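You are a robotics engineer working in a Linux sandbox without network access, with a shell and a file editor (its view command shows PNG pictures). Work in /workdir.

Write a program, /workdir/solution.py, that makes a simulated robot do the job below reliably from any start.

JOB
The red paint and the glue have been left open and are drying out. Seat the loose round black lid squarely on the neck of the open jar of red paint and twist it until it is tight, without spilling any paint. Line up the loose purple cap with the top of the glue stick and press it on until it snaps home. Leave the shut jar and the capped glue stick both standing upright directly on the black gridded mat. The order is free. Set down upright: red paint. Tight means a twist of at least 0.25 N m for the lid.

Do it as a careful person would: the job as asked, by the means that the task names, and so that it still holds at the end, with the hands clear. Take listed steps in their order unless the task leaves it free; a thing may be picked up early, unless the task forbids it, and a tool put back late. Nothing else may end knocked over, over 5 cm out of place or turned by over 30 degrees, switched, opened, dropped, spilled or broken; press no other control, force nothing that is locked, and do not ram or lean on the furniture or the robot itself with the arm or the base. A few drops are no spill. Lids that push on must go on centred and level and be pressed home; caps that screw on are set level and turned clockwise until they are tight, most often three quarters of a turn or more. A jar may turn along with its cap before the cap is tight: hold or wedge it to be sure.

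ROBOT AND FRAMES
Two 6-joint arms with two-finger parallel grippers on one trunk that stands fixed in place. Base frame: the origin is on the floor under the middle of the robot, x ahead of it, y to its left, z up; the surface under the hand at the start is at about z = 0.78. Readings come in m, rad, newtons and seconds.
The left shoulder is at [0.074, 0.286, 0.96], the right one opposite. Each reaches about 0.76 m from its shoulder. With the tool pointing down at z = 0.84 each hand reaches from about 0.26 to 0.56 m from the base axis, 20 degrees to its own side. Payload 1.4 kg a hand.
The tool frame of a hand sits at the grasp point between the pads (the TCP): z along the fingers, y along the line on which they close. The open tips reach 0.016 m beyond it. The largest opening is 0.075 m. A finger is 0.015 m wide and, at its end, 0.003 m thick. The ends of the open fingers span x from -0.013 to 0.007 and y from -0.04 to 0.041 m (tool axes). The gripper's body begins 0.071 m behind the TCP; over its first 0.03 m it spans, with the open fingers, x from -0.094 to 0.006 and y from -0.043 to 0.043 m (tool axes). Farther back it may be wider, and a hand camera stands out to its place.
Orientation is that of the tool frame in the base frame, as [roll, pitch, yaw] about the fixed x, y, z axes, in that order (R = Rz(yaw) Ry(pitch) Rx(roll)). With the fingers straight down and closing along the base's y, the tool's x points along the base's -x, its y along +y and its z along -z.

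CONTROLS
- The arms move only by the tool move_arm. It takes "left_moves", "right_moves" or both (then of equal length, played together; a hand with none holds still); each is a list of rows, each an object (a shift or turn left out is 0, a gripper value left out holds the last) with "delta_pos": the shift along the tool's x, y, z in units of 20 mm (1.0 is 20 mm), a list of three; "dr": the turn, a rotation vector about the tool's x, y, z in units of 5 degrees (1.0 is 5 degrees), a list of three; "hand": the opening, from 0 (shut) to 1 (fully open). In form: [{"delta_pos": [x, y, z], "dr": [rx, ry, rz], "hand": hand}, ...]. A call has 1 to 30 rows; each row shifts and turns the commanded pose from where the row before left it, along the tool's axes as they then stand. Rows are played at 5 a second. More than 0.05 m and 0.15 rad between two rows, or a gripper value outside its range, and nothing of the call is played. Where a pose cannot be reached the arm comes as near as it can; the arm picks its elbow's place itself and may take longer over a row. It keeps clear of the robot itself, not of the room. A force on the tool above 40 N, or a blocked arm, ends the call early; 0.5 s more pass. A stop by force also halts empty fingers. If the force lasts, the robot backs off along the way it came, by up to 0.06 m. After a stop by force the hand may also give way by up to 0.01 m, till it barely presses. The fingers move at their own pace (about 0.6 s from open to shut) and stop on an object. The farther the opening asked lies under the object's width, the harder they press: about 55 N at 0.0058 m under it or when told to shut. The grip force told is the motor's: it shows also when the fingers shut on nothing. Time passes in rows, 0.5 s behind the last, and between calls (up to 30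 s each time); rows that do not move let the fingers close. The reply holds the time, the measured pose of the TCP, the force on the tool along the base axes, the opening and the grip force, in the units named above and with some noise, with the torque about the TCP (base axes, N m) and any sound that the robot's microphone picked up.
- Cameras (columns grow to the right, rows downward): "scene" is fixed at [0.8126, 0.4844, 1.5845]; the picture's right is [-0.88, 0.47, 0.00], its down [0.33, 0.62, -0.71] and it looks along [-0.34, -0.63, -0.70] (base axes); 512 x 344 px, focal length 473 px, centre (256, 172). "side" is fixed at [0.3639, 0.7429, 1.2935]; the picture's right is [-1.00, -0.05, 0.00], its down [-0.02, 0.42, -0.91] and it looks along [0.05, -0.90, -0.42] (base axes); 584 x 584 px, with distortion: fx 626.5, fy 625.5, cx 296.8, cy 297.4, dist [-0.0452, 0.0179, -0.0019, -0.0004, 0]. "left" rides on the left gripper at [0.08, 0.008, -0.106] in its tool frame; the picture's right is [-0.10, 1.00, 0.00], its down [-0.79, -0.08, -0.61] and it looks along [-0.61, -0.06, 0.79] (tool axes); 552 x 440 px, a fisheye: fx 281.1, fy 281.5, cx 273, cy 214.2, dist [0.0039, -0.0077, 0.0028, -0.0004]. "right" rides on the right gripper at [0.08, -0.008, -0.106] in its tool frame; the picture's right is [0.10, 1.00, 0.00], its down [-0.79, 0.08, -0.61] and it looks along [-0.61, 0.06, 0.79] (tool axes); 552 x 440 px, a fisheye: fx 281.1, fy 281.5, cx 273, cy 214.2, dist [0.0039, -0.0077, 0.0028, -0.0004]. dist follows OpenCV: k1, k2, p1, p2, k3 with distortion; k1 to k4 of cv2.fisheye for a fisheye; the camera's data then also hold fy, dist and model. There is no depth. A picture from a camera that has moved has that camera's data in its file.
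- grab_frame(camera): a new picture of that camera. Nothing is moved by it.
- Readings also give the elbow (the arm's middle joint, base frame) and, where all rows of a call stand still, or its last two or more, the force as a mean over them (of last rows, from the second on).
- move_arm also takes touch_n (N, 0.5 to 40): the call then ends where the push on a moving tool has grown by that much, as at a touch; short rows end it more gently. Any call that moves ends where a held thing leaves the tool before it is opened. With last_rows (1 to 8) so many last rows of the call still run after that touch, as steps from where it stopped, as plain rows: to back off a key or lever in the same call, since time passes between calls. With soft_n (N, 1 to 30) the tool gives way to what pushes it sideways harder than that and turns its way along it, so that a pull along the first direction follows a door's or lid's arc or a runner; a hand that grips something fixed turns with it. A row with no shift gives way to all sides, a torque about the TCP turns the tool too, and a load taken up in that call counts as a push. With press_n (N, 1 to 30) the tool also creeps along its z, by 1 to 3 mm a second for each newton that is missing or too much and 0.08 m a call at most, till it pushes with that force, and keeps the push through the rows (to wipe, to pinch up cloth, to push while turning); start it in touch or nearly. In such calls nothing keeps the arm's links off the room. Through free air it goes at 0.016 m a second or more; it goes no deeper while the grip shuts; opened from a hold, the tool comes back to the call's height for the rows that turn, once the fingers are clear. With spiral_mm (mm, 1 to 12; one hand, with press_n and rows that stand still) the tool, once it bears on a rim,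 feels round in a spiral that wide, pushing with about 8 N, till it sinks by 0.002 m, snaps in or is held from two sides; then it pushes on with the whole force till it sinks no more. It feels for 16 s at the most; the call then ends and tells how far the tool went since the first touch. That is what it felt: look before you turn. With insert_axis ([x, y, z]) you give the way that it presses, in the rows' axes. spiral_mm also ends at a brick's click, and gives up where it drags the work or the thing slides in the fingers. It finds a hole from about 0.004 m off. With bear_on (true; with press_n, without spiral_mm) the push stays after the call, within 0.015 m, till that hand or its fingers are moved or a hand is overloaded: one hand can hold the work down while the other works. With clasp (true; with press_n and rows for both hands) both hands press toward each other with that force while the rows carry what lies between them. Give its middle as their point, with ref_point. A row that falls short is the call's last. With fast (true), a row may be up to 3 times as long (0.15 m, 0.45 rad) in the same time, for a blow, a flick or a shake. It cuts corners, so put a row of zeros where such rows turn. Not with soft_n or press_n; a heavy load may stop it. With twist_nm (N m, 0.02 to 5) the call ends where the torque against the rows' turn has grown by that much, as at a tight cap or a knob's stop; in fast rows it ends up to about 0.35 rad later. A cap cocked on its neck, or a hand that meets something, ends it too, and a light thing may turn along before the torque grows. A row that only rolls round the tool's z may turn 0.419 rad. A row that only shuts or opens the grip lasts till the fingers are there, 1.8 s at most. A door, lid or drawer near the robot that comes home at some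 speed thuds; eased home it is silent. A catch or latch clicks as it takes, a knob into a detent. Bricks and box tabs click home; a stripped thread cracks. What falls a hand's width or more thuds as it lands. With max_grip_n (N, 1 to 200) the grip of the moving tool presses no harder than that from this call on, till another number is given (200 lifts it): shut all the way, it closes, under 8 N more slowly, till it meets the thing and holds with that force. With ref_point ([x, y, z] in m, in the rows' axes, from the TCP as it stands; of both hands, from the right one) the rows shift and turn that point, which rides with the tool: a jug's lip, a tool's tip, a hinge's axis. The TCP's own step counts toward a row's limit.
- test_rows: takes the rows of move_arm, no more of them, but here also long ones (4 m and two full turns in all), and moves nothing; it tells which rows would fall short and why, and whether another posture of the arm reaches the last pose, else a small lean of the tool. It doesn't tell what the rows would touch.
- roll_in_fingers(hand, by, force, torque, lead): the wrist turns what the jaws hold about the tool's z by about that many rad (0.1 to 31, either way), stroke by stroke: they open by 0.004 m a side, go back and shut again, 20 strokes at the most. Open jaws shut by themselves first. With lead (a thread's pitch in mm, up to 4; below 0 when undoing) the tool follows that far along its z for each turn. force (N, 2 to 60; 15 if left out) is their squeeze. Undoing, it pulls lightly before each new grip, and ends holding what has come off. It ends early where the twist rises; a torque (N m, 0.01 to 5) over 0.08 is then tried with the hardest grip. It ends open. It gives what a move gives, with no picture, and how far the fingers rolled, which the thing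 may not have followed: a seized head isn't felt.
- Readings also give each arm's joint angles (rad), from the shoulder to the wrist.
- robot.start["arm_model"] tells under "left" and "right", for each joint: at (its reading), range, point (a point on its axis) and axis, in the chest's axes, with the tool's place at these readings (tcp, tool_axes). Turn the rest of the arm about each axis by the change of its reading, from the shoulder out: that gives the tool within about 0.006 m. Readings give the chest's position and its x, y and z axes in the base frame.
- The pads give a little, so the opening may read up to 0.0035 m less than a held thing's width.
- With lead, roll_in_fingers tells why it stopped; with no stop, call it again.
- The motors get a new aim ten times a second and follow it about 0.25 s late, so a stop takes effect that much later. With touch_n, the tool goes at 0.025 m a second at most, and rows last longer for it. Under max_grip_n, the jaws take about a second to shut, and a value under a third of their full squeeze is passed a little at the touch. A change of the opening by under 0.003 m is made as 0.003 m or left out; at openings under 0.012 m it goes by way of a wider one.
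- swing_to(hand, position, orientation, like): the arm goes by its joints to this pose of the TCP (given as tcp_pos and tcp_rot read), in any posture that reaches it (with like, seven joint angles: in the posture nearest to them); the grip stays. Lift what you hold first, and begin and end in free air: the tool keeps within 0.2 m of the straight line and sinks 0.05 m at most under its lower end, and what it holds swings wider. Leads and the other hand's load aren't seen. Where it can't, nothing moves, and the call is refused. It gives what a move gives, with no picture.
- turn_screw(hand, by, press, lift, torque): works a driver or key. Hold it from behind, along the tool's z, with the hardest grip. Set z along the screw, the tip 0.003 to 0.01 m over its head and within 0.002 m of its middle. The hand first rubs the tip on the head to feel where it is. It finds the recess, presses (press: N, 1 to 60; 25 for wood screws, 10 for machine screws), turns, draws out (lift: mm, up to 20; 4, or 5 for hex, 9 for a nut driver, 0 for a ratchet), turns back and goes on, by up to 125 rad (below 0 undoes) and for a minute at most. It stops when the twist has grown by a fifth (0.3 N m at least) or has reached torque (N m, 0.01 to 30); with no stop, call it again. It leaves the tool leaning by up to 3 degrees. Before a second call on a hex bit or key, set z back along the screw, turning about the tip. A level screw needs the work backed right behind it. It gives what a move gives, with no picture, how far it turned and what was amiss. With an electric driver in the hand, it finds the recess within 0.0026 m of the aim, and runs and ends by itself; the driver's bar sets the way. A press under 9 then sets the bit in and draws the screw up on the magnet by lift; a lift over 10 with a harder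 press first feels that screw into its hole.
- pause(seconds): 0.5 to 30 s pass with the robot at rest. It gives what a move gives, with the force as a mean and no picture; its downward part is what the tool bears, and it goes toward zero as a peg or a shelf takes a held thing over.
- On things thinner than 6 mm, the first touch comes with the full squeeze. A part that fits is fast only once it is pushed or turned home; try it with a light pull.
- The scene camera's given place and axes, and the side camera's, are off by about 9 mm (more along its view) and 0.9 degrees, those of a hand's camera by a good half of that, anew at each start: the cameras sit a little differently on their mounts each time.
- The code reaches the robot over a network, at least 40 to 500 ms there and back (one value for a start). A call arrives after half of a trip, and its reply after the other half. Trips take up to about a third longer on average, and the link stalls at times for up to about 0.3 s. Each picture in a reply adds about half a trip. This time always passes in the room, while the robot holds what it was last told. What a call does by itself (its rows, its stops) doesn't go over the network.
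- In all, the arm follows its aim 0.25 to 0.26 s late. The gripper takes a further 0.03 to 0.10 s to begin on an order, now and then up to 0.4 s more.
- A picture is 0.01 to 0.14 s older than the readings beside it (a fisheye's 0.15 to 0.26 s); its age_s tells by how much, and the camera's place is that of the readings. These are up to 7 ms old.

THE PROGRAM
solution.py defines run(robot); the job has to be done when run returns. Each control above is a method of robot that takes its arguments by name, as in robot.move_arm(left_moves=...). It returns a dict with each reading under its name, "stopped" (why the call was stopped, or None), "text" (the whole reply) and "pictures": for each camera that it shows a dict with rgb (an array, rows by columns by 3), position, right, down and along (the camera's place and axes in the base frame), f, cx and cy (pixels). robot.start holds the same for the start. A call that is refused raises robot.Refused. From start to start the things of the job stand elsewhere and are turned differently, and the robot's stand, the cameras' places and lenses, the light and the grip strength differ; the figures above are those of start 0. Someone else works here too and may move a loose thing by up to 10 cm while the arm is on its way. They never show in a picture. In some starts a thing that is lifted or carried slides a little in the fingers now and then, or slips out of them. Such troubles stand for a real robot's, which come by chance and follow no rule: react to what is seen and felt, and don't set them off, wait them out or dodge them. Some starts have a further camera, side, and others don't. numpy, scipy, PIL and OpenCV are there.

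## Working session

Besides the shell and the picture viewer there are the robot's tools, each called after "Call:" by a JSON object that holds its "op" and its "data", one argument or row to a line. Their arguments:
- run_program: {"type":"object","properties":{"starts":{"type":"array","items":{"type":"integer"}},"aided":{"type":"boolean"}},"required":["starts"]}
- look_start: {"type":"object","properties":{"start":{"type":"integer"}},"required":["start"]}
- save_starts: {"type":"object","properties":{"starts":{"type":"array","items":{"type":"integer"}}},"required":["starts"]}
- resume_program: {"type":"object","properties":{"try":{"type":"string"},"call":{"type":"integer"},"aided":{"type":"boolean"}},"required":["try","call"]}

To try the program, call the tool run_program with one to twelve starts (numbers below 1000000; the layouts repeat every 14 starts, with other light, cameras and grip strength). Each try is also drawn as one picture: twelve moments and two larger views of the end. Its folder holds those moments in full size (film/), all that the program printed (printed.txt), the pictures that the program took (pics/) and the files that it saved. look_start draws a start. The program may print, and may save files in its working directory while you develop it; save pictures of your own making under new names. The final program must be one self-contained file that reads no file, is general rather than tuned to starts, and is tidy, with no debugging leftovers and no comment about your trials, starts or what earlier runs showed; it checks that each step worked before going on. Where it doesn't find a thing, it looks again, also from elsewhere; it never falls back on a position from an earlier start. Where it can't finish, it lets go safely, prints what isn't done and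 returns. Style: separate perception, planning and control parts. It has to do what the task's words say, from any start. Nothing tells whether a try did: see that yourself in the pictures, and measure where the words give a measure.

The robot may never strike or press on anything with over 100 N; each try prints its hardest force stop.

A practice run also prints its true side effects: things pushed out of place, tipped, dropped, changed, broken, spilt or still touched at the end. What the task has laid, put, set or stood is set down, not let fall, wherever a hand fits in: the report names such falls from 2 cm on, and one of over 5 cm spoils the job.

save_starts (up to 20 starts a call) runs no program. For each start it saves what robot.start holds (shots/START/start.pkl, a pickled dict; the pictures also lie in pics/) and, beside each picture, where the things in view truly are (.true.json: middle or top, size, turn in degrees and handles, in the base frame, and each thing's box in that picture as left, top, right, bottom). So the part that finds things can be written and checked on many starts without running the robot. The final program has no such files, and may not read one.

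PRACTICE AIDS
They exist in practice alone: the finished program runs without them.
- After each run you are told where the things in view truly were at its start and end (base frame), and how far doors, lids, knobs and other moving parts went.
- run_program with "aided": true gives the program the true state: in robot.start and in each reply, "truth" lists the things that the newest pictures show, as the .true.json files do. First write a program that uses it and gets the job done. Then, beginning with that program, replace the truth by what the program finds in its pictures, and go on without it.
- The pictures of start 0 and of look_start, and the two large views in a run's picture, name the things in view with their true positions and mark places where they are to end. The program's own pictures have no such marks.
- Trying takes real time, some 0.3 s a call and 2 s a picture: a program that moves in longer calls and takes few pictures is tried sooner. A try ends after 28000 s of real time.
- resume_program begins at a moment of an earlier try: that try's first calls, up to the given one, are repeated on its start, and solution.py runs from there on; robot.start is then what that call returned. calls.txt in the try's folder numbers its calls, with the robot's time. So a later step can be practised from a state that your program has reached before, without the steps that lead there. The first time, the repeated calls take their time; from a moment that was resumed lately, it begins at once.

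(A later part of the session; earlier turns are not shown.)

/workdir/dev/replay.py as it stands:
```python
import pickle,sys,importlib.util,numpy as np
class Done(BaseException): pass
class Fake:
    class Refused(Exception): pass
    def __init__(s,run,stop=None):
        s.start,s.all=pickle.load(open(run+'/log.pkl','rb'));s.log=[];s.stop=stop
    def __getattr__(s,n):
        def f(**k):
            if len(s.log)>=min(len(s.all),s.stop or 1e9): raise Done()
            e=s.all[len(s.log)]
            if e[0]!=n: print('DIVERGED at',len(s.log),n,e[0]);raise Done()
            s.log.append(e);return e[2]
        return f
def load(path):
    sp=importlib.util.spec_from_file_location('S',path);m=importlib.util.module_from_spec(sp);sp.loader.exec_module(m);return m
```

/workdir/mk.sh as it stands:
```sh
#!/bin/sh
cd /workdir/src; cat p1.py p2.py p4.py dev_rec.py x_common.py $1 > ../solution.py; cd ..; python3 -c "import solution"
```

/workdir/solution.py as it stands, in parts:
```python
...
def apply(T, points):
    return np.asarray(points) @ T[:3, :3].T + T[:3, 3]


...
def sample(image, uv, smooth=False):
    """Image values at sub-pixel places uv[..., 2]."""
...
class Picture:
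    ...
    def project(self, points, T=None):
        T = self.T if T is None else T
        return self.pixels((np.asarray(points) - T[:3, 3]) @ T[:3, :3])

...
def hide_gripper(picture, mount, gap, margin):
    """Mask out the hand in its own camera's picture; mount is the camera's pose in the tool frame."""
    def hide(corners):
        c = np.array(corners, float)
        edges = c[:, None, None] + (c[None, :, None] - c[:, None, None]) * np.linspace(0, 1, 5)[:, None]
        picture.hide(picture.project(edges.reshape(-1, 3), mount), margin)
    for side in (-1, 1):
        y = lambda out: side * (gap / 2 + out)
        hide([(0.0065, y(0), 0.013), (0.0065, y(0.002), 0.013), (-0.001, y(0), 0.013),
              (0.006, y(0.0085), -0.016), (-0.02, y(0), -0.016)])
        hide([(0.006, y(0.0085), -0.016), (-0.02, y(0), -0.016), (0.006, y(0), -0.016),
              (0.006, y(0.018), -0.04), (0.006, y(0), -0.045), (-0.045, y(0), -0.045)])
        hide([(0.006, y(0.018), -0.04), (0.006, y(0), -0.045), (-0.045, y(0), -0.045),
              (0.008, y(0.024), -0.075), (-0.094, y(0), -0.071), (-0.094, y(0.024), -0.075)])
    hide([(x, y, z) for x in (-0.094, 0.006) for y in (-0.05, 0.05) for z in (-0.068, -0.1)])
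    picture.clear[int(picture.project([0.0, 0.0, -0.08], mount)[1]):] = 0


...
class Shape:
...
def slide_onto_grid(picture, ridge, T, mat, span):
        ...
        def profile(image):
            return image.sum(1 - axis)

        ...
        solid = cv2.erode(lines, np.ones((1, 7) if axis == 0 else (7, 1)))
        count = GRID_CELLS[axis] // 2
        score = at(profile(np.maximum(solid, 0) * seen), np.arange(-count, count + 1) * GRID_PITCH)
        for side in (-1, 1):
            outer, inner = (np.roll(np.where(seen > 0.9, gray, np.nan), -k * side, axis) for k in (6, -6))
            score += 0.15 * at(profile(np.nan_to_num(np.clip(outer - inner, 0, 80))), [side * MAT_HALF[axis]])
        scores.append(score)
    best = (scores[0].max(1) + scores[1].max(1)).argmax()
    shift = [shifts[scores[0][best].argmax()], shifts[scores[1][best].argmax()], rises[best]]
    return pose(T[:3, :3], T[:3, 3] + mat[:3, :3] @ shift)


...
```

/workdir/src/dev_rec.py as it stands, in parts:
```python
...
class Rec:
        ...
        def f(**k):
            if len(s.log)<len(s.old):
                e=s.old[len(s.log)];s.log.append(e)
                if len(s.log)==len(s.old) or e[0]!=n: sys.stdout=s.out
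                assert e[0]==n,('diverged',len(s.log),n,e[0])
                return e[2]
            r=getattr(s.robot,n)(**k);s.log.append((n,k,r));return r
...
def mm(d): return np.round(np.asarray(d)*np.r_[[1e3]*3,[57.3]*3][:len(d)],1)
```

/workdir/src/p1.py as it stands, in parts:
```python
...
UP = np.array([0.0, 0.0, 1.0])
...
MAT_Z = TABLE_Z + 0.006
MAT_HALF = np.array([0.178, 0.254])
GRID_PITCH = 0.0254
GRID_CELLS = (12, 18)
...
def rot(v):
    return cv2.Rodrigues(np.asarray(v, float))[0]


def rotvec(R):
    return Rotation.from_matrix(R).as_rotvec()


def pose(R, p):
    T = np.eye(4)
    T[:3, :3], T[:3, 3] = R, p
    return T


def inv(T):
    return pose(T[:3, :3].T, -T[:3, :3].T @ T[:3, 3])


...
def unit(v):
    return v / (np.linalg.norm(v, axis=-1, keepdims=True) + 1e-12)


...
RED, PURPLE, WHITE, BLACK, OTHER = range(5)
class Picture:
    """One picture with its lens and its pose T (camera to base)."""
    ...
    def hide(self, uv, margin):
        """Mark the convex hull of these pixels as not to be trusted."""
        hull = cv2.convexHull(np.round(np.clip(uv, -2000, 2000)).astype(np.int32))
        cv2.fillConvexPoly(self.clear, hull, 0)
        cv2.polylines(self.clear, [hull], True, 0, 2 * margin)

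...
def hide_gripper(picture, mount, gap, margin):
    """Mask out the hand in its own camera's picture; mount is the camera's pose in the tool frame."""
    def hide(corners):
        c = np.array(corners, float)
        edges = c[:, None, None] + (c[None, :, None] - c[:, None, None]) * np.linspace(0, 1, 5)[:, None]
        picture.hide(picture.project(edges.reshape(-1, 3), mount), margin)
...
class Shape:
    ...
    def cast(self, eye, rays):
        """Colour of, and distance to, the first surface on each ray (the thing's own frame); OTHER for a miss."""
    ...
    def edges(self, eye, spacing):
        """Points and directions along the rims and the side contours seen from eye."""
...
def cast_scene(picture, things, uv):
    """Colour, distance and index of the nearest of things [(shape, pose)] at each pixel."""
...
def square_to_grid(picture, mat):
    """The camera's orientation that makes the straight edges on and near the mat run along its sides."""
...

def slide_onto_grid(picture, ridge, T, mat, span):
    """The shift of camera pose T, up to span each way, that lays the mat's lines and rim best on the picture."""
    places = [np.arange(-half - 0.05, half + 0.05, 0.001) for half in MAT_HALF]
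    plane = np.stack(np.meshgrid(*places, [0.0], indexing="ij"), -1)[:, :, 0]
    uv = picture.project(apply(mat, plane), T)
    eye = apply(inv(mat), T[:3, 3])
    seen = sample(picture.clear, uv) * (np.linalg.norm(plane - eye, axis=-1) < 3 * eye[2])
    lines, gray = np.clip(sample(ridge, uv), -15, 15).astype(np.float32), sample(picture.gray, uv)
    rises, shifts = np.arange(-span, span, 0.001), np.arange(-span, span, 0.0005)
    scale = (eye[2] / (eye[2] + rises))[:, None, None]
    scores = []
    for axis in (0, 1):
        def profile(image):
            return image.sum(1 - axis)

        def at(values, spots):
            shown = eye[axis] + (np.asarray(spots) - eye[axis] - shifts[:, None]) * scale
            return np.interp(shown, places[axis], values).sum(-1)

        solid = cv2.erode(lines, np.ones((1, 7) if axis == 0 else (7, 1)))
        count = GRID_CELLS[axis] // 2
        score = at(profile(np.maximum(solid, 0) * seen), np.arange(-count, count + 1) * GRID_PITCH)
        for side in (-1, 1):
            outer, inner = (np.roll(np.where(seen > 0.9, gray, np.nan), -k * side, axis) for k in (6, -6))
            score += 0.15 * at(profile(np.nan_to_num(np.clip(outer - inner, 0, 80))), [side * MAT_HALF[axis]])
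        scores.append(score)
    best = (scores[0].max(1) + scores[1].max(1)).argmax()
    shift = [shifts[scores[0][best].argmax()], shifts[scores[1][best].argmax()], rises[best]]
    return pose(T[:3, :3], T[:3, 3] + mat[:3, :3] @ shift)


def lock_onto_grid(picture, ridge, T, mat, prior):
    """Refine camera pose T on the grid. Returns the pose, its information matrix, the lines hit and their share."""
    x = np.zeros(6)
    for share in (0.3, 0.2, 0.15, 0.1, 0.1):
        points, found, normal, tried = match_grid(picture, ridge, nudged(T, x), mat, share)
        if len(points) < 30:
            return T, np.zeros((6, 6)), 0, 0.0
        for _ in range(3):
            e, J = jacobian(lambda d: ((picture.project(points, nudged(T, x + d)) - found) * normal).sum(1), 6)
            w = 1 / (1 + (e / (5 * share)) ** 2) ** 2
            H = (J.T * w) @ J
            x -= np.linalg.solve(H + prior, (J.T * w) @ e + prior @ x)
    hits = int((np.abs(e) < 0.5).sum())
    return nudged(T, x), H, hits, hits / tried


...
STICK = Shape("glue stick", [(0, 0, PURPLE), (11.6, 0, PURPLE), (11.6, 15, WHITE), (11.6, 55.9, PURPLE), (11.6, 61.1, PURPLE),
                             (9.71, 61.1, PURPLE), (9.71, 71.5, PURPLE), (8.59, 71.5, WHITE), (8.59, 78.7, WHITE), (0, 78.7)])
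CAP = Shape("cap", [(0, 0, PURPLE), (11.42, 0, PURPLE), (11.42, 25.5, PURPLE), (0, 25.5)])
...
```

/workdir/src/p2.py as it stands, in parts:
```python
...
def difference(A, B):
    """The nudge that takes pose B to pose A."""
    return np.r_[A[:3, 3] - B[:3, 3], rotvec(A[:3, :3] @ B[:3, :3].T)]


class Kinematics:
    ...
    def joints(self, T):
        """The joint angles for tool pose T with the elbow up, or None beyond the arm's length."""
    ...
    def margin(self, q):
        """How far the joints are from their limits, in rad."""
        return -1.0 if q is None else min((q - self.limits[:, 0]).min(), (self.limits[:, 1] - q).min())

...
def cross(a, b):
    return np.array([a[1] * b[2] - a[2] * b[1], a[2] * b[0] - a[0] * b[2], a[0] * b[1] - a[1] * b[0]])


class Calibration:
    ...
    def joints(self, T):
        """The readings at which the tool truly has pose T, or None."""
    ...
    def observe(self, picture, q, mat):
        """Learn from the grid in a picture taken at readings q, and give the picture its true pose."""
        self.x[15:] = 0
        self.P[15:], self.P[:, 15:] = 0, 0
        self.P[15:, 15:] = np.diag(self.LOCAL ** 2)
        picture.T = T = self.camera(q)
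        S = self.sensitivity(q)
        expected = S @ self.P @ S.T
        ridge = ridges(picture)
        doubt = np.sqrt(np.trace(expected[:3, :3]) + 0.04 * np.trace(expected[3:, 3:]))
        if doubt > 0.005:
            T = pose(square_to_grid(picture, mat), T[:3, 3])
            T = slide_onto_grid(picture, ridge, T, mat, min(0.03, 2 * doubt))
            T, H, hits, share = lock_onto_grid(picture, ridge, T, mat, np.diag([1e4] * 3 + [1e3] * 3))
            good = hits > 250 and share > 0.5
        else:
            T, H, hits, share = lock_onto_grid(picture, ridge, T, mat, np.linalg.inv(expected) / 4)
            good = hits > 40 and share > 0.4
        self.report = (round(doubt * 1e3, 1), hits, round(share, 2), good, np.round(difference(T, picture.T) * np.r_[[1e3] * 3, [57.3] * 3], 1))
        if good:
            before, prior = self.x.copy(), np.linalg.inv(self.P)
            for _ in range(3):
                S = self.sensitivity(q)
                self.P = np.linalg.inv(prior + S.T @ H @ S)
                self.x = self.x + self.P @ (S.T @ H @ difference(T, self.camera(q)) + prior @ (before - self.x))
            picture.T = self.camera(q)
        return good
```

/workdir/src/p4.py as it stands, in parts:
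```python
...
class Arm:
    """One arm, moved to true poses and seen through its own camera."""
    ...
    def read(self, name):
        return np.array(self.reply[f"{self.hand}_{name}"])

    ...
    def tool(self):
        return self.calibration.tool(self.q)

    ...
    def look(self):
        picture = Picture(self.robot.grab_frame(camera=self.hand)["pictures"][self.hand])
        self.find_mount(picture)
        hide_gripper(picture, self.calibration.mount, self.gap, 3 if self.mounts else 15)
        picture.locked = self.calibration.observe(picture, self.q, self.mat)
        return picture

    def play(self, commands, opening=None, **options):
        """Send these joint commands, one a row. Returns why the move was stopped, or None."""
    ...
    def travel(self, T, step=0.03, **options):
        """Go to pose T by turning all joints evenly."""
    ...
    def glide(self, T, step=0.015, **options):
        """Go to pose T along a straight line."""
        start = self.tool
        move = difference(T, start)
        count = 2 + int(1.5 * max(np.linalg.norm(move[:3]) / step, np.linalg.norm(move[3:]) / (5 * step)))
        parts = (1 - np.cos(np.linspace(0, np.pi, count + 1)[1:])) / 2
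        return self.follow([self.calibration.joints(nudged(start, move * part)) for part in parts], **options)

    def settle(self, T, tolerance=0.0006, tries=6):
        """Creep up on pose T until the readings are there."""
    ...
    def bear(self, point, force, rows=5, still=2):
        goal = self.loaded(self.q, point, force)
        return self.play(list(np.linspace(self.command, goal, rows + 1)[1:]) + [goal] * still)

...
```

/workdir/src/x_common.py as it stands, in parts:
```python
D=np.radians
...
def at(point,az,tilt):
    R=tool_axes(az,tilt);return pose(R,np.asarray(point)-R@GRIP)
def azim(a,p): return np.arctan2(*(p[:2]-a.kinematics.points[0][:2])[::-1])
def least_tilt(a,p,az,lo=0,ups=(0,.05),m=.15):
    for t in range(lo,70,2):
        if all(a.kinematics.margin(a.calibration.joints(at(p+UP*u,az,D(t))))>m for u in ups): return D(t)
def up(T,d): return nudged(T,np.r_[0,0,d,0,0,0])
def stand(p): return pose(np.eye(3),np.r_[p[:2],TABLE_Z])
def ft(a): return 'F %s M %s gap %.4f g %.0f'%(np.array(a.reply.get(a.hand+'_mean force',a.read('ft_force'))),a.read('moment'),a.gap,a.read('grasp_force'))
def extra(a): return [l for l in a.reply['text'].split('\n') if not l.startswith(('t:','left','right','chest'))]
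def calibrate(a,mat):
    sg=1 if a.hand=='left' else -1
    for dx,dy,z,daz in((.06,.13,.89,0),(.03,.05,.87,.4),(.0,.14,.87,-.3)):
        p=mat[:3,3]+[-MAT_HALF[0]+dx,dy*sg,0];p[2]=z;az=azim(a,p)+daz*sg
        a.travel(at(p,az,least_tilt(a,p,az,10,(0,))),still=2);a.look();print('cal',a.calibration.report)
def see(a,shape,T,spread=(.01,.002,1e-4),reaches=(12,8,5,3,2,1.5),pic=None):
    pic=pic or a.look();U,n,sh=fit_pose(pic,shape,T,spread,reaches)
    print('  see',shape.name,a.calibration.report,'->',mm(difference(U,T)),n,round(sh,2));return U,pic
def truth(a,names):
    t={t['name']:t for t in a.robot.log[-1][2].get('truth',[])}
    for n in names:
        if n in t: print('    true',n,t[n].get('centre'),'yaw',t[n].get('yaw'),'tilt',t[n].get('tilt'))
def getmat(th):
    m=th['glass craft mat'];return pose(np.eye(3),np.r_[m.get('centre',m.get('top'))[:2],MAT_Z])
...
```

```bash
cd /workdir/src; python3 - <<'E'
s=open('x_common.py').read()
s=s.replace("if all(a.kinematics.margin(a.calibration.joints(at(p+UP*u,az,D(t))))>m for u in ups): return D(t)",
"""Q=[a.calibration.joints(at(p+UP*u,az,D(t))) for u in ups]
        if all(a.kinematics.margin(q)>m and q[2]>.8 for q in Q): return D(t)""")
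open('x_common.py','w').write(s)
E
cat > x8.py <<'E'


def main(robot):
    th={t['name']:t for t in robot.start['truth']};mat=getmat(th)
    a=Arm(robot,'right',mat);b=Arm(robot,'left',mat)
    b.travel(at([.33,.36,1.0],0,0))
    calibrate(a,mat)
    cap=stand(th['glue stick cap']['centre']);st=stand(th['glue stick']['centre'])
    top=st[:3,3]+UP*.09;tilt=least_tilt(a,top,azim(a,top),10,(0,.03));print('tilt',np.degrees(tilt))
    az=azim(a,cap[:3,3])-.3
    a.travel(at(cap[:3,3]+UP*.11,az,tilt),still=2);pic=a.look();cap,_=see(a,CAP,cap,pic=pic);st,_=see(a,STICK,st,pic=pic)
    a.glide(at(cap[:3,3]+UP*.045,az,tilt),opening=.55);cap,_=see(a,CAP,cap)
    T=at(cap[:3,3]+UP*.017,az,tilt);a.glide(up(T,.002),step=.008);print(mm(difference(T,a.tool)),mm(a.settle(T,.001)));cap,_=see(a,CAP,cap);print(ft(a))
    a.play([a.command]*6,0.0);print(ft(a),extra(a))
    held=inv(a.tool)@cap
    a.glide(up(a.tool,.095),still=2);cap,_=see(a,CAP,a.tool@held,(.003,.003,.03),(5,3,2,1.5));held=inv(a.tool)@cap;truth(a,['glue stick cap'])
    az2=azim(a,top)
    def over(h): return pose(rot([0,0,az2-az]),st[:3,3]+UP*h)@inv(held)
    a.travel(over(.095),still=2)
    for h in(.085,.082):
        pic=a.look();st,_=see(a,STICK,st,pic=pic);cap,_=see(a,CAP,a.tool@held,(.002,.002,.02),(3,2,1.5),pic);held=inv(a.tool)@cap;truth(a,['glue stick cap','glue stick'])
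        T=over(h);a.glide(T,step=.005);print(mm(difference(T,a.tool)),mm(a.settle(T,.0004)),ft(a))
    def rep(tag,look=True):
        L=a.tool@held
        print(tag,len(robot.log),'rel',mm(L[:3,3]-st[:3,3]),ft(a),*extra(a),end=' ')
        if look:
            t={t['name']:t for t in robot.grab_frame(camera='right')['truth']}
            for n in('glue stick cap','glue stick'):
                if n in t: print('|',t[n]['centre'],t[n]['tilt'],end='')
        print()
    rep('hover')
    for h in(.076,.070,.065): a.glide(over(h),step=.002);rep('down')
    for F in(5,10,15,20,26,32,0):
        a.bear((a.tool@held)[:3,3],F,3);rep('bear%d'%F)
E
../mk.sh x8.py
```

```text
(no output)
```

Call:
{"op": "run_program", "data": {
  "starts": [1],
  "aided": true
}}

```text
start 1: the program ran to its end; ended at 78 s after 60 calls; force stops 1, the hardest at 40 N; side effects: glue stick is still touched; picture: runs/014_start1/film.png
truly, at the start (base frame, m): brick red paint jar middle [0.403, -0.006, 0.809], turned 116.0 degrees; glass craft mat top [0.645, -0.05, 0.786], turned -90.0 degrees; glue stick middle [0.426, -0.149, 0.82], turned -133.0 degrees; glue stick cap middle [0.38, -0.2, 0.793], turned -90.0 degrees; lid middle [0.38, 0.15, 0.786], turned -90.0 degrees; brown crayon twist knob middle [0.497, -0.194, 0.794], turned to 1260.0 degrees (shut 0.0, open 1260.0); brown crayon middle [0.529, -0.154, 0.794], turned -129.0 degrees; brown crayon stick middle [0.563, -0.112, 0.794], slid to 0.028 (shut 0.0, open 0.028); wet paste panel middle [0.52, -0.375, 0.782], turned -96.0 degrees; brown crayon cap middle [0.63, -0.24, 0.806], turned -90.0 degrees; glazed brick panel middle [0.525, 0.28, 0.782], turned -85.0 degrees; glass craft mat middle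 [0.645, -0.05, 0.783], turned -90.0 degrees; ruined brick wall panel middle [0.663, -0.095, 0.79], turned -104.0 degrees
truly, at the end (base frame, m): brick red paint jar middle [0.403, -0.006, 0.809], turned 116.0 degrees; glass craft mat top [0.645, -0.05, 0.786], turned -90.0 degrees; glue stick middle [0.427, -0.148, 0.82], turned -134.0 degrees; glue stick cap middle [0.381, -0.198, 0.793], turned -89.0 degrees; brown crayon twist knob middle [0.497, -0.194, 0.794], turned to 1260.0 degrees (shut 0.0, open 1260.0); brown crayon middle [0.529, -0.154, 0.794], turned -129.0 degrees; brown crayon stick middle [0.563, -0.112, 0.794], slid to 0.028 (shut 0.0, open 0.028); brown crayon cap middle [0.63, -0.24, 0.806], turned -90.0 degrees; wet paste panel middle [0.52, -0.375, 0.782], turned -96.0 degrees; ruined brick wall panel middle [0.663, -0.095, 0.79], turned -104.0 degrees; glass craft mat middle [0.645, -0.05, 0.783], turned -90.0 degrees; blank grey board middle [0.515, 0.43, 0.781], turned -93.0 degrees; lid middle [0.38, 0.15, 0.786], turned -90.0 degrees; glazed brick panel middle [0.525, 0.28, 0.782], turned -85.0 degrees; paste spreader middle [0.525, 0.55, 0.784], turned -12.0 degrees; blank grey board middle [0.605, 0.435, 0.781], turned -86.0 degrees
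truly, parts that move: brown crayon twist knob turns from 0 (shut) to 1260 (open) degrees: 1260 at the start, 1260 to 1260 on the way, 1260 at the end; brown crayon stick slides from 0 (shut) to 28 (open) mm: 28 at the start, 28 to 28 on the way, 28 at the end; black crayon twist knob turns from 0 (shut) to 1260 (open) degrees: 630 at the start, 630 to 630 on the way, 630 at the end
  1.   0.  -0.  -0.2] F [ 0.37  0.26 -0.39] M [ 0.   -0.07 -0.02] gap 0.0041 g 0
  see glue stick (np.float64(2.0), 539, 0.78, True, array([-0. ,  0.6, -0.1, -0.2,  0. ,  0.1])) -> [0. 0. 0. 0. 0. 0.] 0 0.0
  see cap (np.float64(2.0), 539, 0.78, True, array([-0. ,  0.6, -0.1, -0.2,  0. ,  0.1])) -> [0. 0. 0. 0. 0. 0.] 0 0.0
    true glue stick cap [0.381, -0.198, 0.793] yaw -89.0 tilt 0
    true glue stick [0.426, -0.149, 0.82] yaw -133.0 tilt 0
[-2.5  1.3  4.6  0.6  0.8  0. ] [-0.8 -0.5  0.  -0.2  0.   0.1] F [ 2.3   1.16 -0.24] M [-0.03  0.   -0.05] gap 0.0041 g 0
hover 39 rel [ 0.8  0.6 81.9] F [ 2.3   1.16 -0.24] M [-0.03  0.   -0.05] gap 0.0041 g 0 stops so far: 1, the hardest at 40 N | [0.381, -0.198, 0.793] 0| [0.426, -0.149, 0.82] 0
down 41 rel [ 3.1 -1.1 72.2] F [-0.9 -0.6  1.9] M [-0.01  0.03 -0.03] gap 0.0041 g 0 stops so far: 1, the hardest at 40 N | [0.381, -0.198, 0.793] 0| [0.426, -0.149, 0.82] 0
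down 43 rel [ 3.3 -1.8 66.3] F [-0.9 -0.4  1.9] M [-0.02  0.06 -0.02] gap 0.0041 g 0 stops so far: 1, the hardest at 40 N | [0.381, -0.198, 0.793] 0| [0.426, -0.149, 0.82] 0
down 45 rel [ 3.4 -2.2 60.5] F [-1.2 -0.6  0.5] M [-0.02 -0.02  0.04] gap 0.0041 g 0 stops so far: 1, the hardest at 40 N | [0.381, -0.198, 0.793] 0| [0.426, -0.149, 0.82] 0
bear5 47 rel [ 2.1 -3.9 53.3] F [3.67 1.4  6.83] M [0.04 0.06 0.  ] gap 0.0041 g 0 stops so far: 1, the hardest at 40 N | [0.381, -0.198, 0.793] 0| [0.426, -0.149, 0.82] 0
bear10 49 rel [ 1.9 -4.2 51.7] F [-2.2  -0.69 11.43] M [0.05 0.08 0.06] gap 0.0041 g 1 stops so far: 1, the hardest at 40 N | [0.381, -0.198, 0.793] 0| [0.426, -0.149, 0.82] 0
bear15 51 rel [ 1.5 -4.1 50.5] F [-3.5  -1.28 16.51] M [0.09 0.1  0.02] gap 0.0041 g 0 stops so far: 1, the hardest at 40 N | [0.381, -0.198, 0.793] 0| [0.426, -0.149, 0.82] 0
bear20 53 rel [ 0.8 -3.2 49.3] F [-3.53 -1.56 21.5 ] M [0.13 0.08 0.03] gap 0.0041 g 0 stops so far: 1, the hardest at 40 N | [0.381, -0.198, 0.793] 0| [0.426, -0.149, 0.82] 0
bear26 55 rel [-2.1 -2.5 46.1] F [-2.11 -1.7  26.82] M [0.18 0.11 0.  ] gap 0.0041 g 0 stops so far: 1, the hardest at 40 N | [0.381, -0.198, 0.793] 0| [0.426, -0.149, 0.82] 0
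bear32 57 rel [-3.8 -1.9 41.7] F [-2.57 -1.27 31.84] M [0.21 0.07 0.02] gap 0.0043 g 1 stops so far: 1, the hardest at 40 N | [0.381, -0.198, 0.793] 0| [0.427, -0.148, 0.82] 0
bear0 59 rel [ 1.1 -0.5 51.6] F [ 1.53 -0.6   7.6 ] M [0.09 0.09 0.03] gap 0.0041 g 1 stops so far: 1, the hardest at 40 N | [0.381, -0.198, 0.793] 0| [0.427, -0.148, 0.82] 0
```

```bash
cd /workdir; cut -c1-260 runs/014_start1/printed.txt | head -16; cat > dev/mont.py <<'E'
import sys,glob,cv2,numpy as np
run=sys.argv[1];f=sorted(x for x in glob.glob(f'/workdir/runs/{run}*/pics/*.png') if '/000_' not in x)
idx=eval(sys.argv[2]);ims=[]
for i in idx:
    if -len(f)<=i<len(f):
        im=cv2.resize(cv2.imread(f[i]),(440,351));cv2.putText(im,f[i].split('/')[-1][:-4]+' #%d'%i,(5,15),0,.5,(0,255,0),1);ims.append(im)
n=3;ims+=[ims[0]*0]*(-len(ims)%n)
cv2.imwrite('/workdir/pics/z.png',np.vstack([np.hstack(ims[i:i+n]) for i in range(0,len(ims),n)]));print(len(f))
E
python3 dev/mont.py 014 "range(3,9)"
```

```text
cal (np.float64(46.2), 687, 0.77, True, array([ 3.2, 19.6, -3.2,  2. ,  3.9, -2.6]))
cal (np.float64(3.4), 554, 0.7, True, array([ 1.7, -1.1, -1. ,  0. ,  0.2, -0.3]))
cal (np.float64(3.9), 290, 0.56, True, array([ 3.5,  0.9,  2.6, -0.1,  0. ,  0.1]))
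tilt 10.0
  see cap (np.float64(3.4), 460, 0.74, True, array([-1.4,  0.9, -1.3,  0.2, -0.1,  0.1])) -> [0. 0. 0. 0. 0. 0.] 0 0.0
  see glue stick (np.float64(3.4), 460, 0.74, True, array([-1.4,  0.9, -1.3,  0.2, -0.1,  0.1])) -> [0. 0. 0. 0. 0. 0.] 0 0.0
  see cap (np.float64(2.7), 239, 0.69, True, array([ 0.5, -0.6,  0. ,  0.1, -0.1, -0. ])) -> [0. 0. 0. 0. 0. 0.] 0 0.0
[  0.2  -0.5 -12.7  -0.1   0.1  -0. ] [ 1.5 -1.4 -6.7 -0.5 -0.2 -0.1]
  see cap (np.float64(2.4), 56, 0.25, False, array([-2.6, -1.9, -1.5,  0.5, -0. , -0. ])) -> [0. 0. 0. 0. 0. 0.] 0 0.0
F [-4.71 -4.13 33.45] M [0.86 0.38 0.16] gap 0.0408 g 0
F [-4.92 -2.53 33.41] M [0.02 0.12 0.02] gap 0.0041 g 0 ['stops so far: 1, the hardest at 40 N', 'stopped in row 1 (right hand): the force on the tool passed its limit at 40 N (the readings are from after the stop); the commanded pose is now the measured one']
  see cap (np.float64(2.3), 433, 0.65, True, array([ 1.1,  0.2, -2.1,  0.1, -0.1, -0.1])) -> [0. 0. 0. 0. 0. 0.] 0 0.0
    true glue stick cap [0.381, -0.198, 0.793] yaw -89.0 tilt 0
  see glue stick (np.float64(2.1), 569, 0.8, True, array([ 0.5, -0.6,  0.1, -0.2, -0.1, -0.2])) -> [0. 0. 0. 0. 0. 0.] 0 0.0
  see cap (np.float64(2.1), 569, 0.8, True, array([ 0.5, -0.6,  0.1, -0.2, -0.1, -0.2])) -> [0. 0. 0. 0. 0. 0.] 0 0.0
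    true glue stick cap [0.381, -0.198, 0.793] yaw -89.0 tilt 0
20
```

View /workdir/pics/z.png

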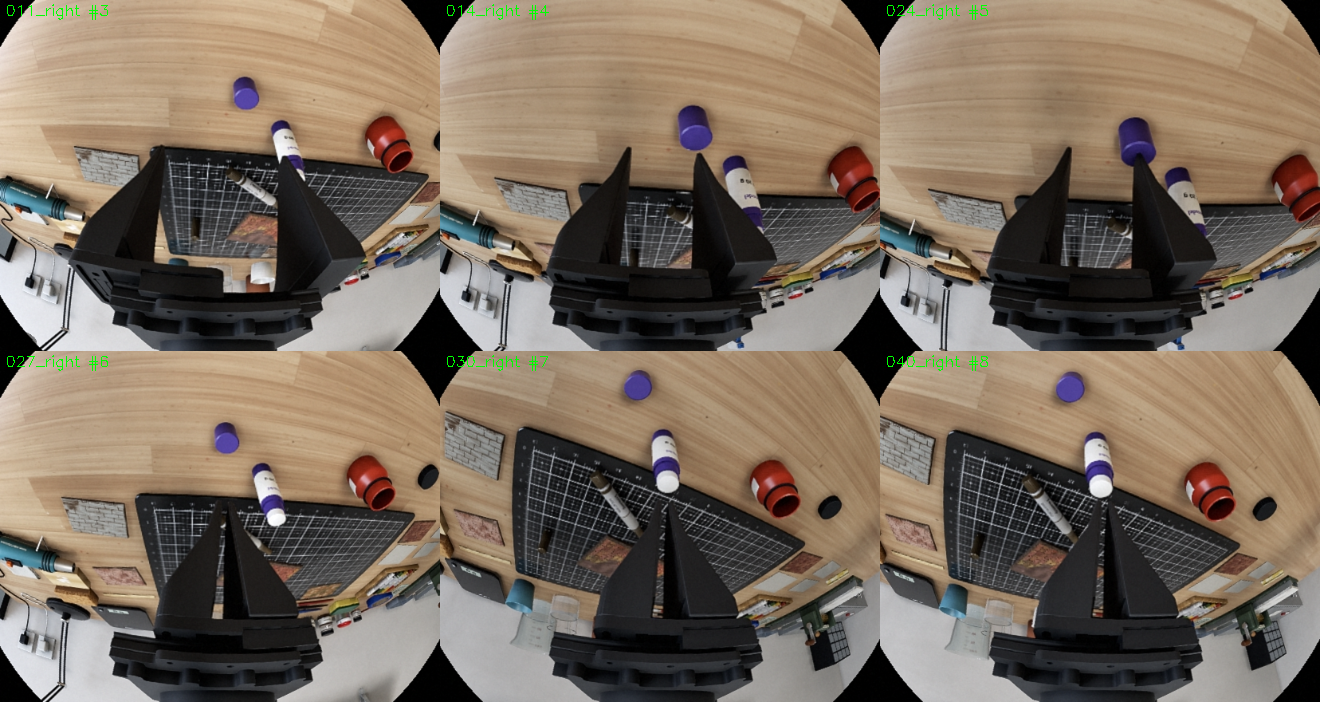

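```bash
cd /workdir; python3 - <<'E'
import sys,io,contextlib;sys.path.insert(0,'dev')
from replay import *
S=load('solution.py');import cv2
o=S.slide_onto_grid;out=[]
def sl(p,ridge,T,mat,span):
    U=o(p,ridge,T,mat,span);print(span,S.mm(S.difference(U,T)))
    for W in(T,U):
        xs=np.arange(-.23,.1,.001);ys=np.arange(-.3,.3,.001)
        P=np.stack(np.meshgrid(xs,ys,[0.],indexing='ij'),-1)[:,:,0];uv=p.project(S.apply(mat,P),W)
        im=(S.sample(p.rgb,uv)*(.5+.5*S.sample(p.clear,uv))[...,None]).clip(0,255).astype(np.uint8).copy()
        f=lambda x,y:(int((y+.3)/.001),int((x+.23)/.001))
        cv2.rectangle(im,f(-.178,-.254),f(.178,.254),(0,255,0),1);out.append(im)
    out.append(cv2.resize(p.rgb.astype(np.uint8),(414,330)));return U
S.slide_onto_grid=sl
try: S.main(Fake('runs/014_start1',3))
except Done: pass
cv2.imwrite('pics/z.png',np.hstack(out)[...,::-1])
E
```

```text
0.03 [ 3. 16. -7.  0.  0.  0.]
cal (np.float64(46.2), 687, 0.77, True, array([ 3.2, 19.6, -3.2,  2. ,  3.9, -2.6]))
```

View /workdir/pics/z.png

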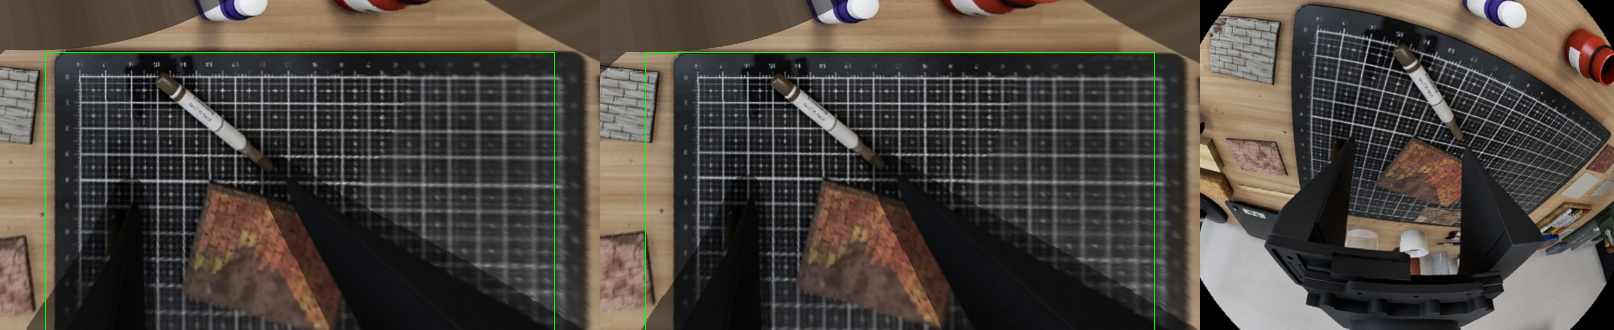

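```bash
cd /workdir; python3 - <<'E'
import sys,io,contextlib;sys.path.insert(0,'dev')
from replay import *
s=open('solution.py').read()
s=s.replace("        for side in (-1, 1):\n            outer, inner = (np.roll","        DBG.append((score.copy(),profile(np.maximum(solid, 0) * seen)))\n        for side in (-1, 1):\n            outer, inner = (np.roll").replace("    shift = [shifts","    DBG.append((scores,best,shifts))\n    shift = [shifts")
open('/tmp/s.py','w').write(s);S=load('/tmp/s.py');S.DBG=[]
try: S.main(Fake('runs/014_start1',3))
except Done: pass
np.set_printoptions(precision=0,suppress=True,linewidth=200)
sc,b,sh=S.DBG[2];print(b);print(sh[::3]*1e3);print(S.DBG[1][0][b][::3]);print((sc[1][b]-S.DBG[1][0][b])[::3]);print(S.DBG[1][1][40:200])
E
```

```text
cal (np.float64(46.2), 687, 0.77, True, array([ 3.2, 19.6, -3.2,  2. ,  3.9, -2.6]))
23
[-30. -28. -27. -25. -24. -22. -21. -19. -18. -16. -15. -13. -12. -10.  -9.  -7.  -6.  -4.  -3.  -1.   0.   2.   3.   5.   6.   8.   9.  11.  12.  14.  15.  17.  18.  20.  21.  23.  24.  26.  27.
  29.]
[ 1418.  1681.  1939.  1756.  1816.  2229.  2302.  2369.  3530.  4890.  6675.  6844.  8033. 15933. 23920.  9598.  1524.  1419.  1722.  1905.  1754.  1859.  2270.  2133.  1741.  2237.  3395.  5568.
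  6309.  8191. 18518. 25728.  9757.  1667.  1467.  1818.  1903.  1793.  1980.  2406.]
[ 381.  462.  161.  444.  967. 1820. 2741. 3184. 3388. 4839. 5632. 5491. 4881. 3962. 3223. 2807. 2542.  922.  443.  350.  231.  165.  163.  213.  303.  361.  492.  728. 1099. 1521. 1591. 1239.  896.
  764.  799.  797.  558.  387.  368.  393.]
[ 369.  327.  246.  132.  124.  101.   61.   37.   38.   46.   58.   43.   95.  327.  756. 1520. 2493. 2741.  130.    2.    0.    1.    2.    0.    0.    1.    1.    1.    0.    1.   19.   30.   10.
    0.    0.    0.    0.    0.    0.    0.    0.    0.  186. 2424. 2577. 1502.    0.    0.    0.    0.   39.    0.    0.    1.    0.    0.    3.   46.    0.    0.    0.    0.    0.    0.    1.    0.
    0.    0.    6. 1671. 1815.  214.    0.    0.    0.    0.    0.    0.    0.    0.    0.    0.    0.   15.    0.    0.    1.    4.   65.   23.    0.    0.    0.    0.   33. 1522. 1252.    0.    2.
    3.    2.    1.    1.    0.    1.    0.    0.    0.    0.    1.    0.    0.    0.    0.  200.  106.    0.    0.    0.    0.  413. 3988. 3842.  855.   23.    0.    8.   71.  144.  166.  164.  156.
  141.  132.  271.  203.   73.   65.   76.  102.  214.  236.  169.  192.  143.  199. 1476. 4028. 3634.  348.  139.  105.  105.  114.  140.  154.  156.  158.  148.  194.]
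```

```bash
cd /workdir/src; python3 - <<'E'
s=open('p1.py').read()
old=s[s.index('def slide_onto_grid'):s.index('def lock_onto_grid')]
new='''def slide_onto_grid(picture, ridge, T, mat, span):
    """The shift of camera pose T, up to span in height and half a cell sideways, that fits the solid lines best."""
    places = [np.arange(-half - 0.05, half + 0.05, 0.001) for half in MAT_HALF]
    plane = np.stack(np.meshgrid(*places, [0.0], indexing="ij"), -1)[:, :, 0]
    eye = apply(inv(mat), T[:3, 3])
    lines = np.clip(sample(ridge, picture.project(apply(mat, plane), T)), 0, 15)
    lines *= np.linalg.norm(plane - eye, axis=-1) < 3 * eye[2]
    rises, shifts = np.arange(-span, span, 0.001), np.arange(-GRID_PITCH / 2, GRID_PITCH / 2, 0.0005)
    scale = (eye[2] / (eye[2] + rises))[:, None, None]
    scores = []
    for axis, run in enumerate([(1, 7), (7, 1)]):
        profile = cv2.erode(lines, np.ones(run)).sum(1 - axis)
        teeth = (np.arange(GRID_CELLS[axis] + 1) - GRID_CELLS[axis] / 2) * GRID_PITCH
        scores.append(np.interp(eye[axis] + (teeth - eye[axis] - shifts[:, None]) * scale, places[axis], profile).sum(-1))
    best = (scores[0].max(1) + scores[1].max(1)).argmax()
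    shift = [shifts[scores[0][best].argmax()], shifts[scores[1][best].argmax()], rises[best]]
    return pose(T[:3, :3], T[:3, 3] + mat[:3, :3] @ shift)


def count_cells(picture, T, mat):
    """Camera pose T, moved by whole grid cells so that the mat's rim lies where the picture turns from mat to wood."""
    cells = np.arange(-2, 3) * GRID_PITCH
    for axis in (0, 1):
        rim = np.zeros((2, 2, 60, 3))
        rim[..., 1 - axis] = np.linspace(-0.9, 0.9, 60) * MAT_HALF[1 - axis]
        rim[..., axis] = np.outer(MAT_HALF[axis] + np.array([0.007, -0.007]), [-1, 1])[..., None]
        uv = picture.project(apply(mat, rim) - cells[:, None, None, None, None] * mat[:3, axis], T)
        wood, clear = sample(woodness(picture), uv), sample(picture.clear, uv)
        score = ((wood[:, 0] - wood[:, 1]) * clear[:, 0] * clear[:, 1]).sum((1, 2))
        T = pose(T[:3, :3], T[:3, 3] + cells[(score - 40 * np.abs(cells)).argmax()] * mat[:3, axis])
    return T


def woodness(picture):
    """Per pixel, 1 for the bright, warm table and 0 for the dark, neutral mat."""
    return (np.clip((picture.rgb[..., 0] - picture.rgb[..., 2]) / 40, 0, 1) + np.clip((picture.gray - 70) / 80, 0, 1)) / 2


def find_mat(pictures):
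    """The mat's rough pose from where its rim shows best, or None."""
    cell = 0.005
    xs, ys = np.arange(0.2, 1.15, cell), np.arange(-0.65, 0.65, cell)
    plane = np.stack(np.meshgrid(xs, ys, [MAT_Z], indexing="ij"), -1)[:, :, 0]
    wood = 0
    for picture in pictures:
        uv = picture.project(plane)
        wood = wood + (sample(woodness(picture), uv) - 0.5) * sample(picture.clear, uv) * (0.4 if picture.fisheye else 1)
    offsets = np.stack(np.meshgrid(*[np.arange(-68, 69) * cell] * 2, [0], indexing="ij"), -1)[:, :, 0]
    best = (0.25, None)
    for yaw in np.radians(np.arange(-20, 21)):
        beyond = (np.abs(offsets @ rot([0, 0, yaw]))[..., :2] - MAT_HALF).max(-1)
        template = np.clip(beyond / 0.008, -1, 1) * np.clip((0.03 - np.abs(beyond)) / 0.01, 0, 1)
        score = cv2.filter2D(wood, -1, template / np.abs(template).sum(), borderType=cv2.BORDER_CONSTANT)
        i, j = np.unravel_index(score.argmax(), score.shape)
        if score[i, j] > best[0] / 2.5:
            best = (2.5 * score[i, j], pose(rot([0, 0, yaw]), plane[i, j]))
    return best[1]


'''
s=s.replace(old,new)
s+='''

def likeness(colours, shape, expected):
    """How well sampled colours fit the expected ones; the jar's white label may stand in for its red."""
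    like = np.take_along_axis(colours, np.broadcast_to(expected, colours.shape[:-1])[..., None], -1)[..., 0]
    return like + 0.7 * colours[..., WHITE] * (expected == RED)


def probes(shape):
    """Points on and just beside a standing thing, with x toward the viewer, and the colours expected on it."""
    heights = np.linspace(0.1, 0.9, 3 + int(shape.height / 0.012)) * shape.height
    on, expected = [], []
    for z in heights:
        colour, depth = shape.cast(np.array([1.0, 0, z]), np.array([[-1.0, 0, 0]]))
        on += [((1 - depth[0]) * np.cos(a), (1 - depth[0]) * np.sin(a), z) for a in (-0.7, 0, 0.7)]
        expected += [colour[0]] * 3
    ring = np.array([(np.cos(a), np.sin(a), 0) for a in np.arange(8) * np.pi / 4])
    on += list(ring * 0.6 * shape.r[shape.z == shape.height].max() + UP * shape.height)
    expected += [shape.colour[-1]] * 8
    beside = ring * (shape.radius + 0.006)
    beside = np.r_[beside[[-2, -1, 0, 1, 2]], beside[2:7] + UP * shape.height, beside[[2, 6]] + UP * shape.height / 2]
    return np.array(on), np.array(expected), beside


def score_places(picture, shape, places):
    """For each place on the table, how much the picture looks as if the thing stood there."""
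    on, expected, beside = probes(shape)
    toward = unit((picture.T[:3, 3] - places) * [1, 1, 0])
    axes = np.stack([toward, np.cross(UP, toward), np.broadcast_to(UP, toward.shape)], 1)
    uv = picture.project(places[:, None] + np.r_[on, beside] @ axes)
    colours, clear = sample(picture.colours, uv), sample(picture.clear, uv)
    like, seen = likeness(colours[:, :len(on)], shape, expected), clear[:, :len(on)]
    own = (colours[:, :len(on), shape.colour[0]] * seen).sum(1) / (expected == shape.colour[0]).sum()
    spill = (colours[:, len(on):, shape.colour[0]] * clear[:, len(on):] + 0.3 * (1 - clear[:, len(on):])).mean(1)
    return ((like * seen).sum(1) / (0.5 * seen.sum(1) + 0.5 * len(on)) - spill) * np.minimum(1, own / 0.4)


def agreement(picture, shape, T, others=()):
    """How well the colours within the thing's outline fit (0 to 1), and the share of it that is in plain view."""
    box = picture.project(apply(T, [(x, y, z) for x in (-shape.radius, shape.radius)
                                    for y in (-shape.radius, shape.radius) for z in (0, shape.height)]))
    uv = np.stack(np.meshgrid(*np.linspace(box.min(0), box.max(0), 24).T), -1).reshape(-1, 2)
    whole = (cast_scene(picture, [(shape, T)], uv)[0] != OTHER).sum()
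    expected, _, first = cast_scene(picture, [(shape, T)] + list(others), uv)
    mine = (expected != OTHER) & (first == 0) & (sample(picture.clear, uv) > 0.9)
    if not mine.any():
        return 0.0, 0.0
    return float(likeness(sample(picture.colours, uv[mine]), shape, expected[mine]).mean()), mine.sum() / whole


def search(picture, shape, places, others=()):
    """The best few of these places for a standing thing, leaving out what other known things cover."""
    clear = picture.clear.copy()
    for other, T in others:
        picture.hide(picture.project(apply(T, other.edges(np.array([1.0, 0, 1]), 0.01)[0])), 1)
    score = score_places(picture, shape, places)
    picture.clear = clear
    found = []
    while len(found) < 3 and score.max() > 0.3:
        found.append((float(score.max()), places[score.argmax()]))
        score[np.linalg.norm(places - found[-1][1], axis=1) < 0.025] = 0
    return found
'''
open('p1.py','w').write(s)
s=open('p2.py').read()
old=s[s.index("        if doubt > 0.005:"):s.index("            good = hits > 250")]
new='''        if doubt > 0.005:
            loose = np.diag([1e4] * 3 + [1e3] * 3)
            T = pose(square_to_grid(picture, mat), T[:3, 3])
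            T = lock_onto_grid(picture, ridge, slide_onto_grid(picture, ridge, T, mat, min(0.03, 2 * doubt)), mat, loose)[0]
            T, H, hits, share = lock_onto_grid(picture, ridge, count_cells(picture, T, mat) if doubt > 0.02 else T, mat, loose)
'''
open('p2.py','w').write(s.replace(old,new))
E
../mk.sh x8.py; cd ..; cat > dev/t_find.py <<'E'
import sys,time,json,glob;sys.path.insert(0,'/workdir/dev')
from replay import *
S=load('/workdir/solution.py');np.set_printoptions(precision=0,suppress=True,linewidth=220)
places=np.stack(np.meshgrid(np.arange(.22,.62,.004),np.arange(-.42,.42,.004),[.78]),-1).reshape(-1,3)
for s in eval(sys.argv[1]):
    st=pickle.load(open(f'/workdir/shots/{s}/start.pkl','rb'));th={}
    for f in glob.glob(f'/workdir/shots/{s}/pics/*.true.json'):
        for t in json.load(open(f))['things']: th[t['name']]=t
    P={c:S.Picture(p) for c,p in st['pictures'].items()};R=type('R',(),{'start':st})
    for h in('left','right'):
        a=S.Arm(R,h,None);S.hide_gripper(P[h],a.calibration.mount,a.gap,3 if a.mounts else 15)
    t=time.time();mat=S.find_mat(list(P.values()));print(s,'mat',(mat[:2,3]-S.getmat(th)[:2,3])*1e3,'%.0f'%np.degrees(S.rotvec(mat[:3,:3])[2]),'%.1fs'%(time.time()-t),end=' ')
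    for c,p in P.items():
        o=[];others=[]
        for sh,n in((S.JAR,'brick red paint jar'),(S.STICK,'glue stick'),(S.CAP,'glue stick cap'),(S.LID,'lid')):
            F=S.search(p,sh,places,others)
            if F and F[0][0]>.45: others.append((sh,S.stand(F[0][1])))
            e=[np.linalg.norm(f[1][:2]-th[n]['centre'][:2])*1e3 for f in F]
            o.append('-' if not F else ('%.0f/%.0f'%(F[0][0]*100,e[0])+('!' if e[0]>45 else '')+('(%.0f)'%(F[1][0]*100) if len(F)>1 and F[1][0]>.4 else '')))
        print('|',c[:2],*o,end=' ')
    print()
E
time python3 dev/t_find.py "range(20)"; python3 - <<'E'
import sys;sys.path.insert(0,'dev')
from replay import *
S=load('solution.py')
try: S.main(Fake('runs/014_start1',7))
except Done: pass
E
```

```text
0 mat [  5. -15.] 1 0.1s | sc 84/17(46) 41/17 75/23 99/10(68) | ri 72/25(48) 84/8(48) 88/12 98/27(55) | le - 77/18(45) 91/26 81/7(54) | si 89/31(57) 71/156!(67) 61/18(52) 88/20(62) 
1 mat [ 15. -25.] 1 0.1s | sc 61/58!(48) 59/103!(57) 45/47! 98/36(73) | ri 64/20 82/24(49) 88/25 98/14(55) | le - 75/14(42) 87/16 78/12(50) | si 69/160!(66) 79/42(72) - 56/58!(55) 
2 mat [-5.  5.] -1 0.1s | sc 85/19(51) 73/21 81/20 95/20(52) | ri 84/18(47) 82/13(40) 95/13 98/30(55) | le 64/19 63/28 59/28 98/22(54) | si 72/95!(65) 81/117!(72) 37/130! 61/10(58) 
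3 mat [  5. -20.] 0 0.1s | sc 69/55!(54) 68/94!(48) - 98/22(68) | ri 83/6(45) 88/2(43) 94/4 97/13(52) | le 63/6(42) 73/30 92/32 88/4(49) | si 61/97!(59) 47/141!(46) - 50/7(42) 
4 mat [0. 5.] 1 0.1s | sc 86/8(46) 41/6 66/6 98/6(69) | ri - 94/30 98/11 98/50!(54) | le 66/5(48) 58/6 91/24 58/8(44) | si 84/12(63) 82/8(52) 87/10(57) 98/12(63) 
5 mat [ 15. -10.] -1 0.1s | sc 70/41(47) 48/27 54/40 99/24(66) | ri 72/33(49) 73/16(46) 76/24 98/41(63) | le 53/27(50) - - 96/17(42) | si 86/14(55) 90/8 89/6 65/336!(62) 
6 mat [-15.  15.] 1 0.1s | sc 69/35(54) 61/34 90/30 95/40(66) | ri 55/7(52) 86/4 80/16 84/14(44) | le 70/39(53) - 89/50! 98/26(56) | si 73/18(54) 92/7(74) 95/6(65) 53/9(51) 
7 mat [-10.  15.] 1 0.1s | sc 68/21(67) 87/17 90/19 99/31(64) | ri 78/3 90/6(40) 58/4 97/14(67) | le 86/23 - 74/38 93/22(57) | si 68/11(67) 80/60!(72) 55/33 97/8(75) 
8 mat [ -5. -10.] 1 0.1s | sc 76/24(56) 89/23 91/21 96/21(58) | ri 70/16(62) 85/9 83/10 89/23(62) | le 73/29(41) 71/17 90/30 69/30(62) | si 74/6(63) 72/115!(70) 35/105! 60/290!(59) 
9 mat [ 5. -5.] 0 0.1s | sc 60/53!(60) 50/34 61/36 98/30(70) | ri 86/10(49) 67/7 86/11 98/14(51) | le 77/26(49) - - 96/19(53) | si 71/6(48) 87/9 96/6(40) 66/10(54) 
10 mat [ 0. -5.] 0 0.1s | sc 81/4(46) 89/2 93/3 99/4(63) | ri - 80/24(43) 84/21 99/30(52) | le - - 73/8 45/246!(41) | si 71/20(57) 66/71!(55) 53/108!(48) 97/12(57) 
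11 mat [-5. -5.] 0 0.1s | sc 70/30(52) 45/7 82/16 89/10(70) | ri - 86/4(42) 91/4 99/15(65) | le 45/17(40) - 80/16 50/424!(48) | si 76/86!(67) 70/171!(57) - 63/108!(61) 
12 mat [-5.  0.] -1 0.1s | sc 79/22(45) 49/19 76/22 97/20(68) | ri 68/23(57) 86/9 70/6 98/16(52) | le 79/11(46) 61/14 86/27 98/18(52) | si 81/23(66) 76/84!(72) 54/83! 85/21(60) 
13 mat [  0. -15.] 0 0.1s | sc 64/17(49) 72/17 57/16 97/14(56) | ri 42/13 86/9(44) 80/6 97/12(57) | le - 77/26 95/31 88/25(52) | si 74/11(53) 63/12(62) 74/8(47) 97/8(59) 
14 mat [5. 0.] 1 0.1s | sc 86/7(53) 66/112!(61) - 99/4(68) | ri 76/15(45) 84/2(51) 90/14 98/13(57) | le 66/12 72/12 86/21 96/7(51) | si 78/27(65) 62/142!(59) 40/107! 58/24(42) 
15 mat [-10.  10.] -1 0.1s | sc 61/21(48) 56/63!(52) 49/18 97/13(68) | ri 52/9 77/18(56) 89/24 99/4(54) | le 65/39(49) - - 98/29(47) | si 82/19(54) 76/18 99/18(43) 87/32(61) 
16 mat [ 5. 20.] 0 0.1s | sc 81/18(47) 70/16 59/16 96/23(63) | ri 83/26(46) 73/8(40) 84/10 95/37(66) | le 72/32(42) 53/44 66/53! 94/30(50) | si 58/35(51) 72/84!(72) 33/53! 98/23(59) 
17 mat [ 0. 15.] 0 0.1s | sc 62/80!(53) 70/134!(69) 49/34 98/32(58) | ri 83/20(40) 88/14(41) 87/18 98/27(54) | le 66/3 67/27 75/27 83/4(50) | si 79/18(55) 80/22(47) 99/20(47) 98/26(63) 
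18 mat [  5. -10.] 1 0.1s | sc 59/22(49) 78/21 71/20 95/21(57) | ri - 97/23 84/2 98/38(53) | le 73/17(51) 67/8 94/33 90/3(47) | si 74/21(51) 89/22(51) 97/8(52) 81/18(63) 
19 mat [-10. -20.] -1 0.1s | sc 71/15(42) 53/29(44) 70/26 97/19(64) | ri 76/53!(54) 78/30(44) 99/38 79/64!(65) | le 72/23(57) 70/15(53) 80/18(41) 96/8(57) | si 81/25(56) 91/20(42) 97/15(42) 56/450!(55) 
cal (np.float64(46.2), 728, 0.81, True, array([ 3.2, -5.8, -3.1,  2. ,  3.9, -2.6]))
cal (np.float64(3.4), 593, 0.74, True, array([ 0.7, -1.6, -1.2,  0.1,  0.1, -0.3]))
cal (np.float64(3.9), 278, 0.61, True, array([ 4.1,  0.8,  3.1, -0.2,  0. ,  0.1]))
tilt 10.0
real	0m21.686s
user	0m20.713s
sys	0m2.686s
```

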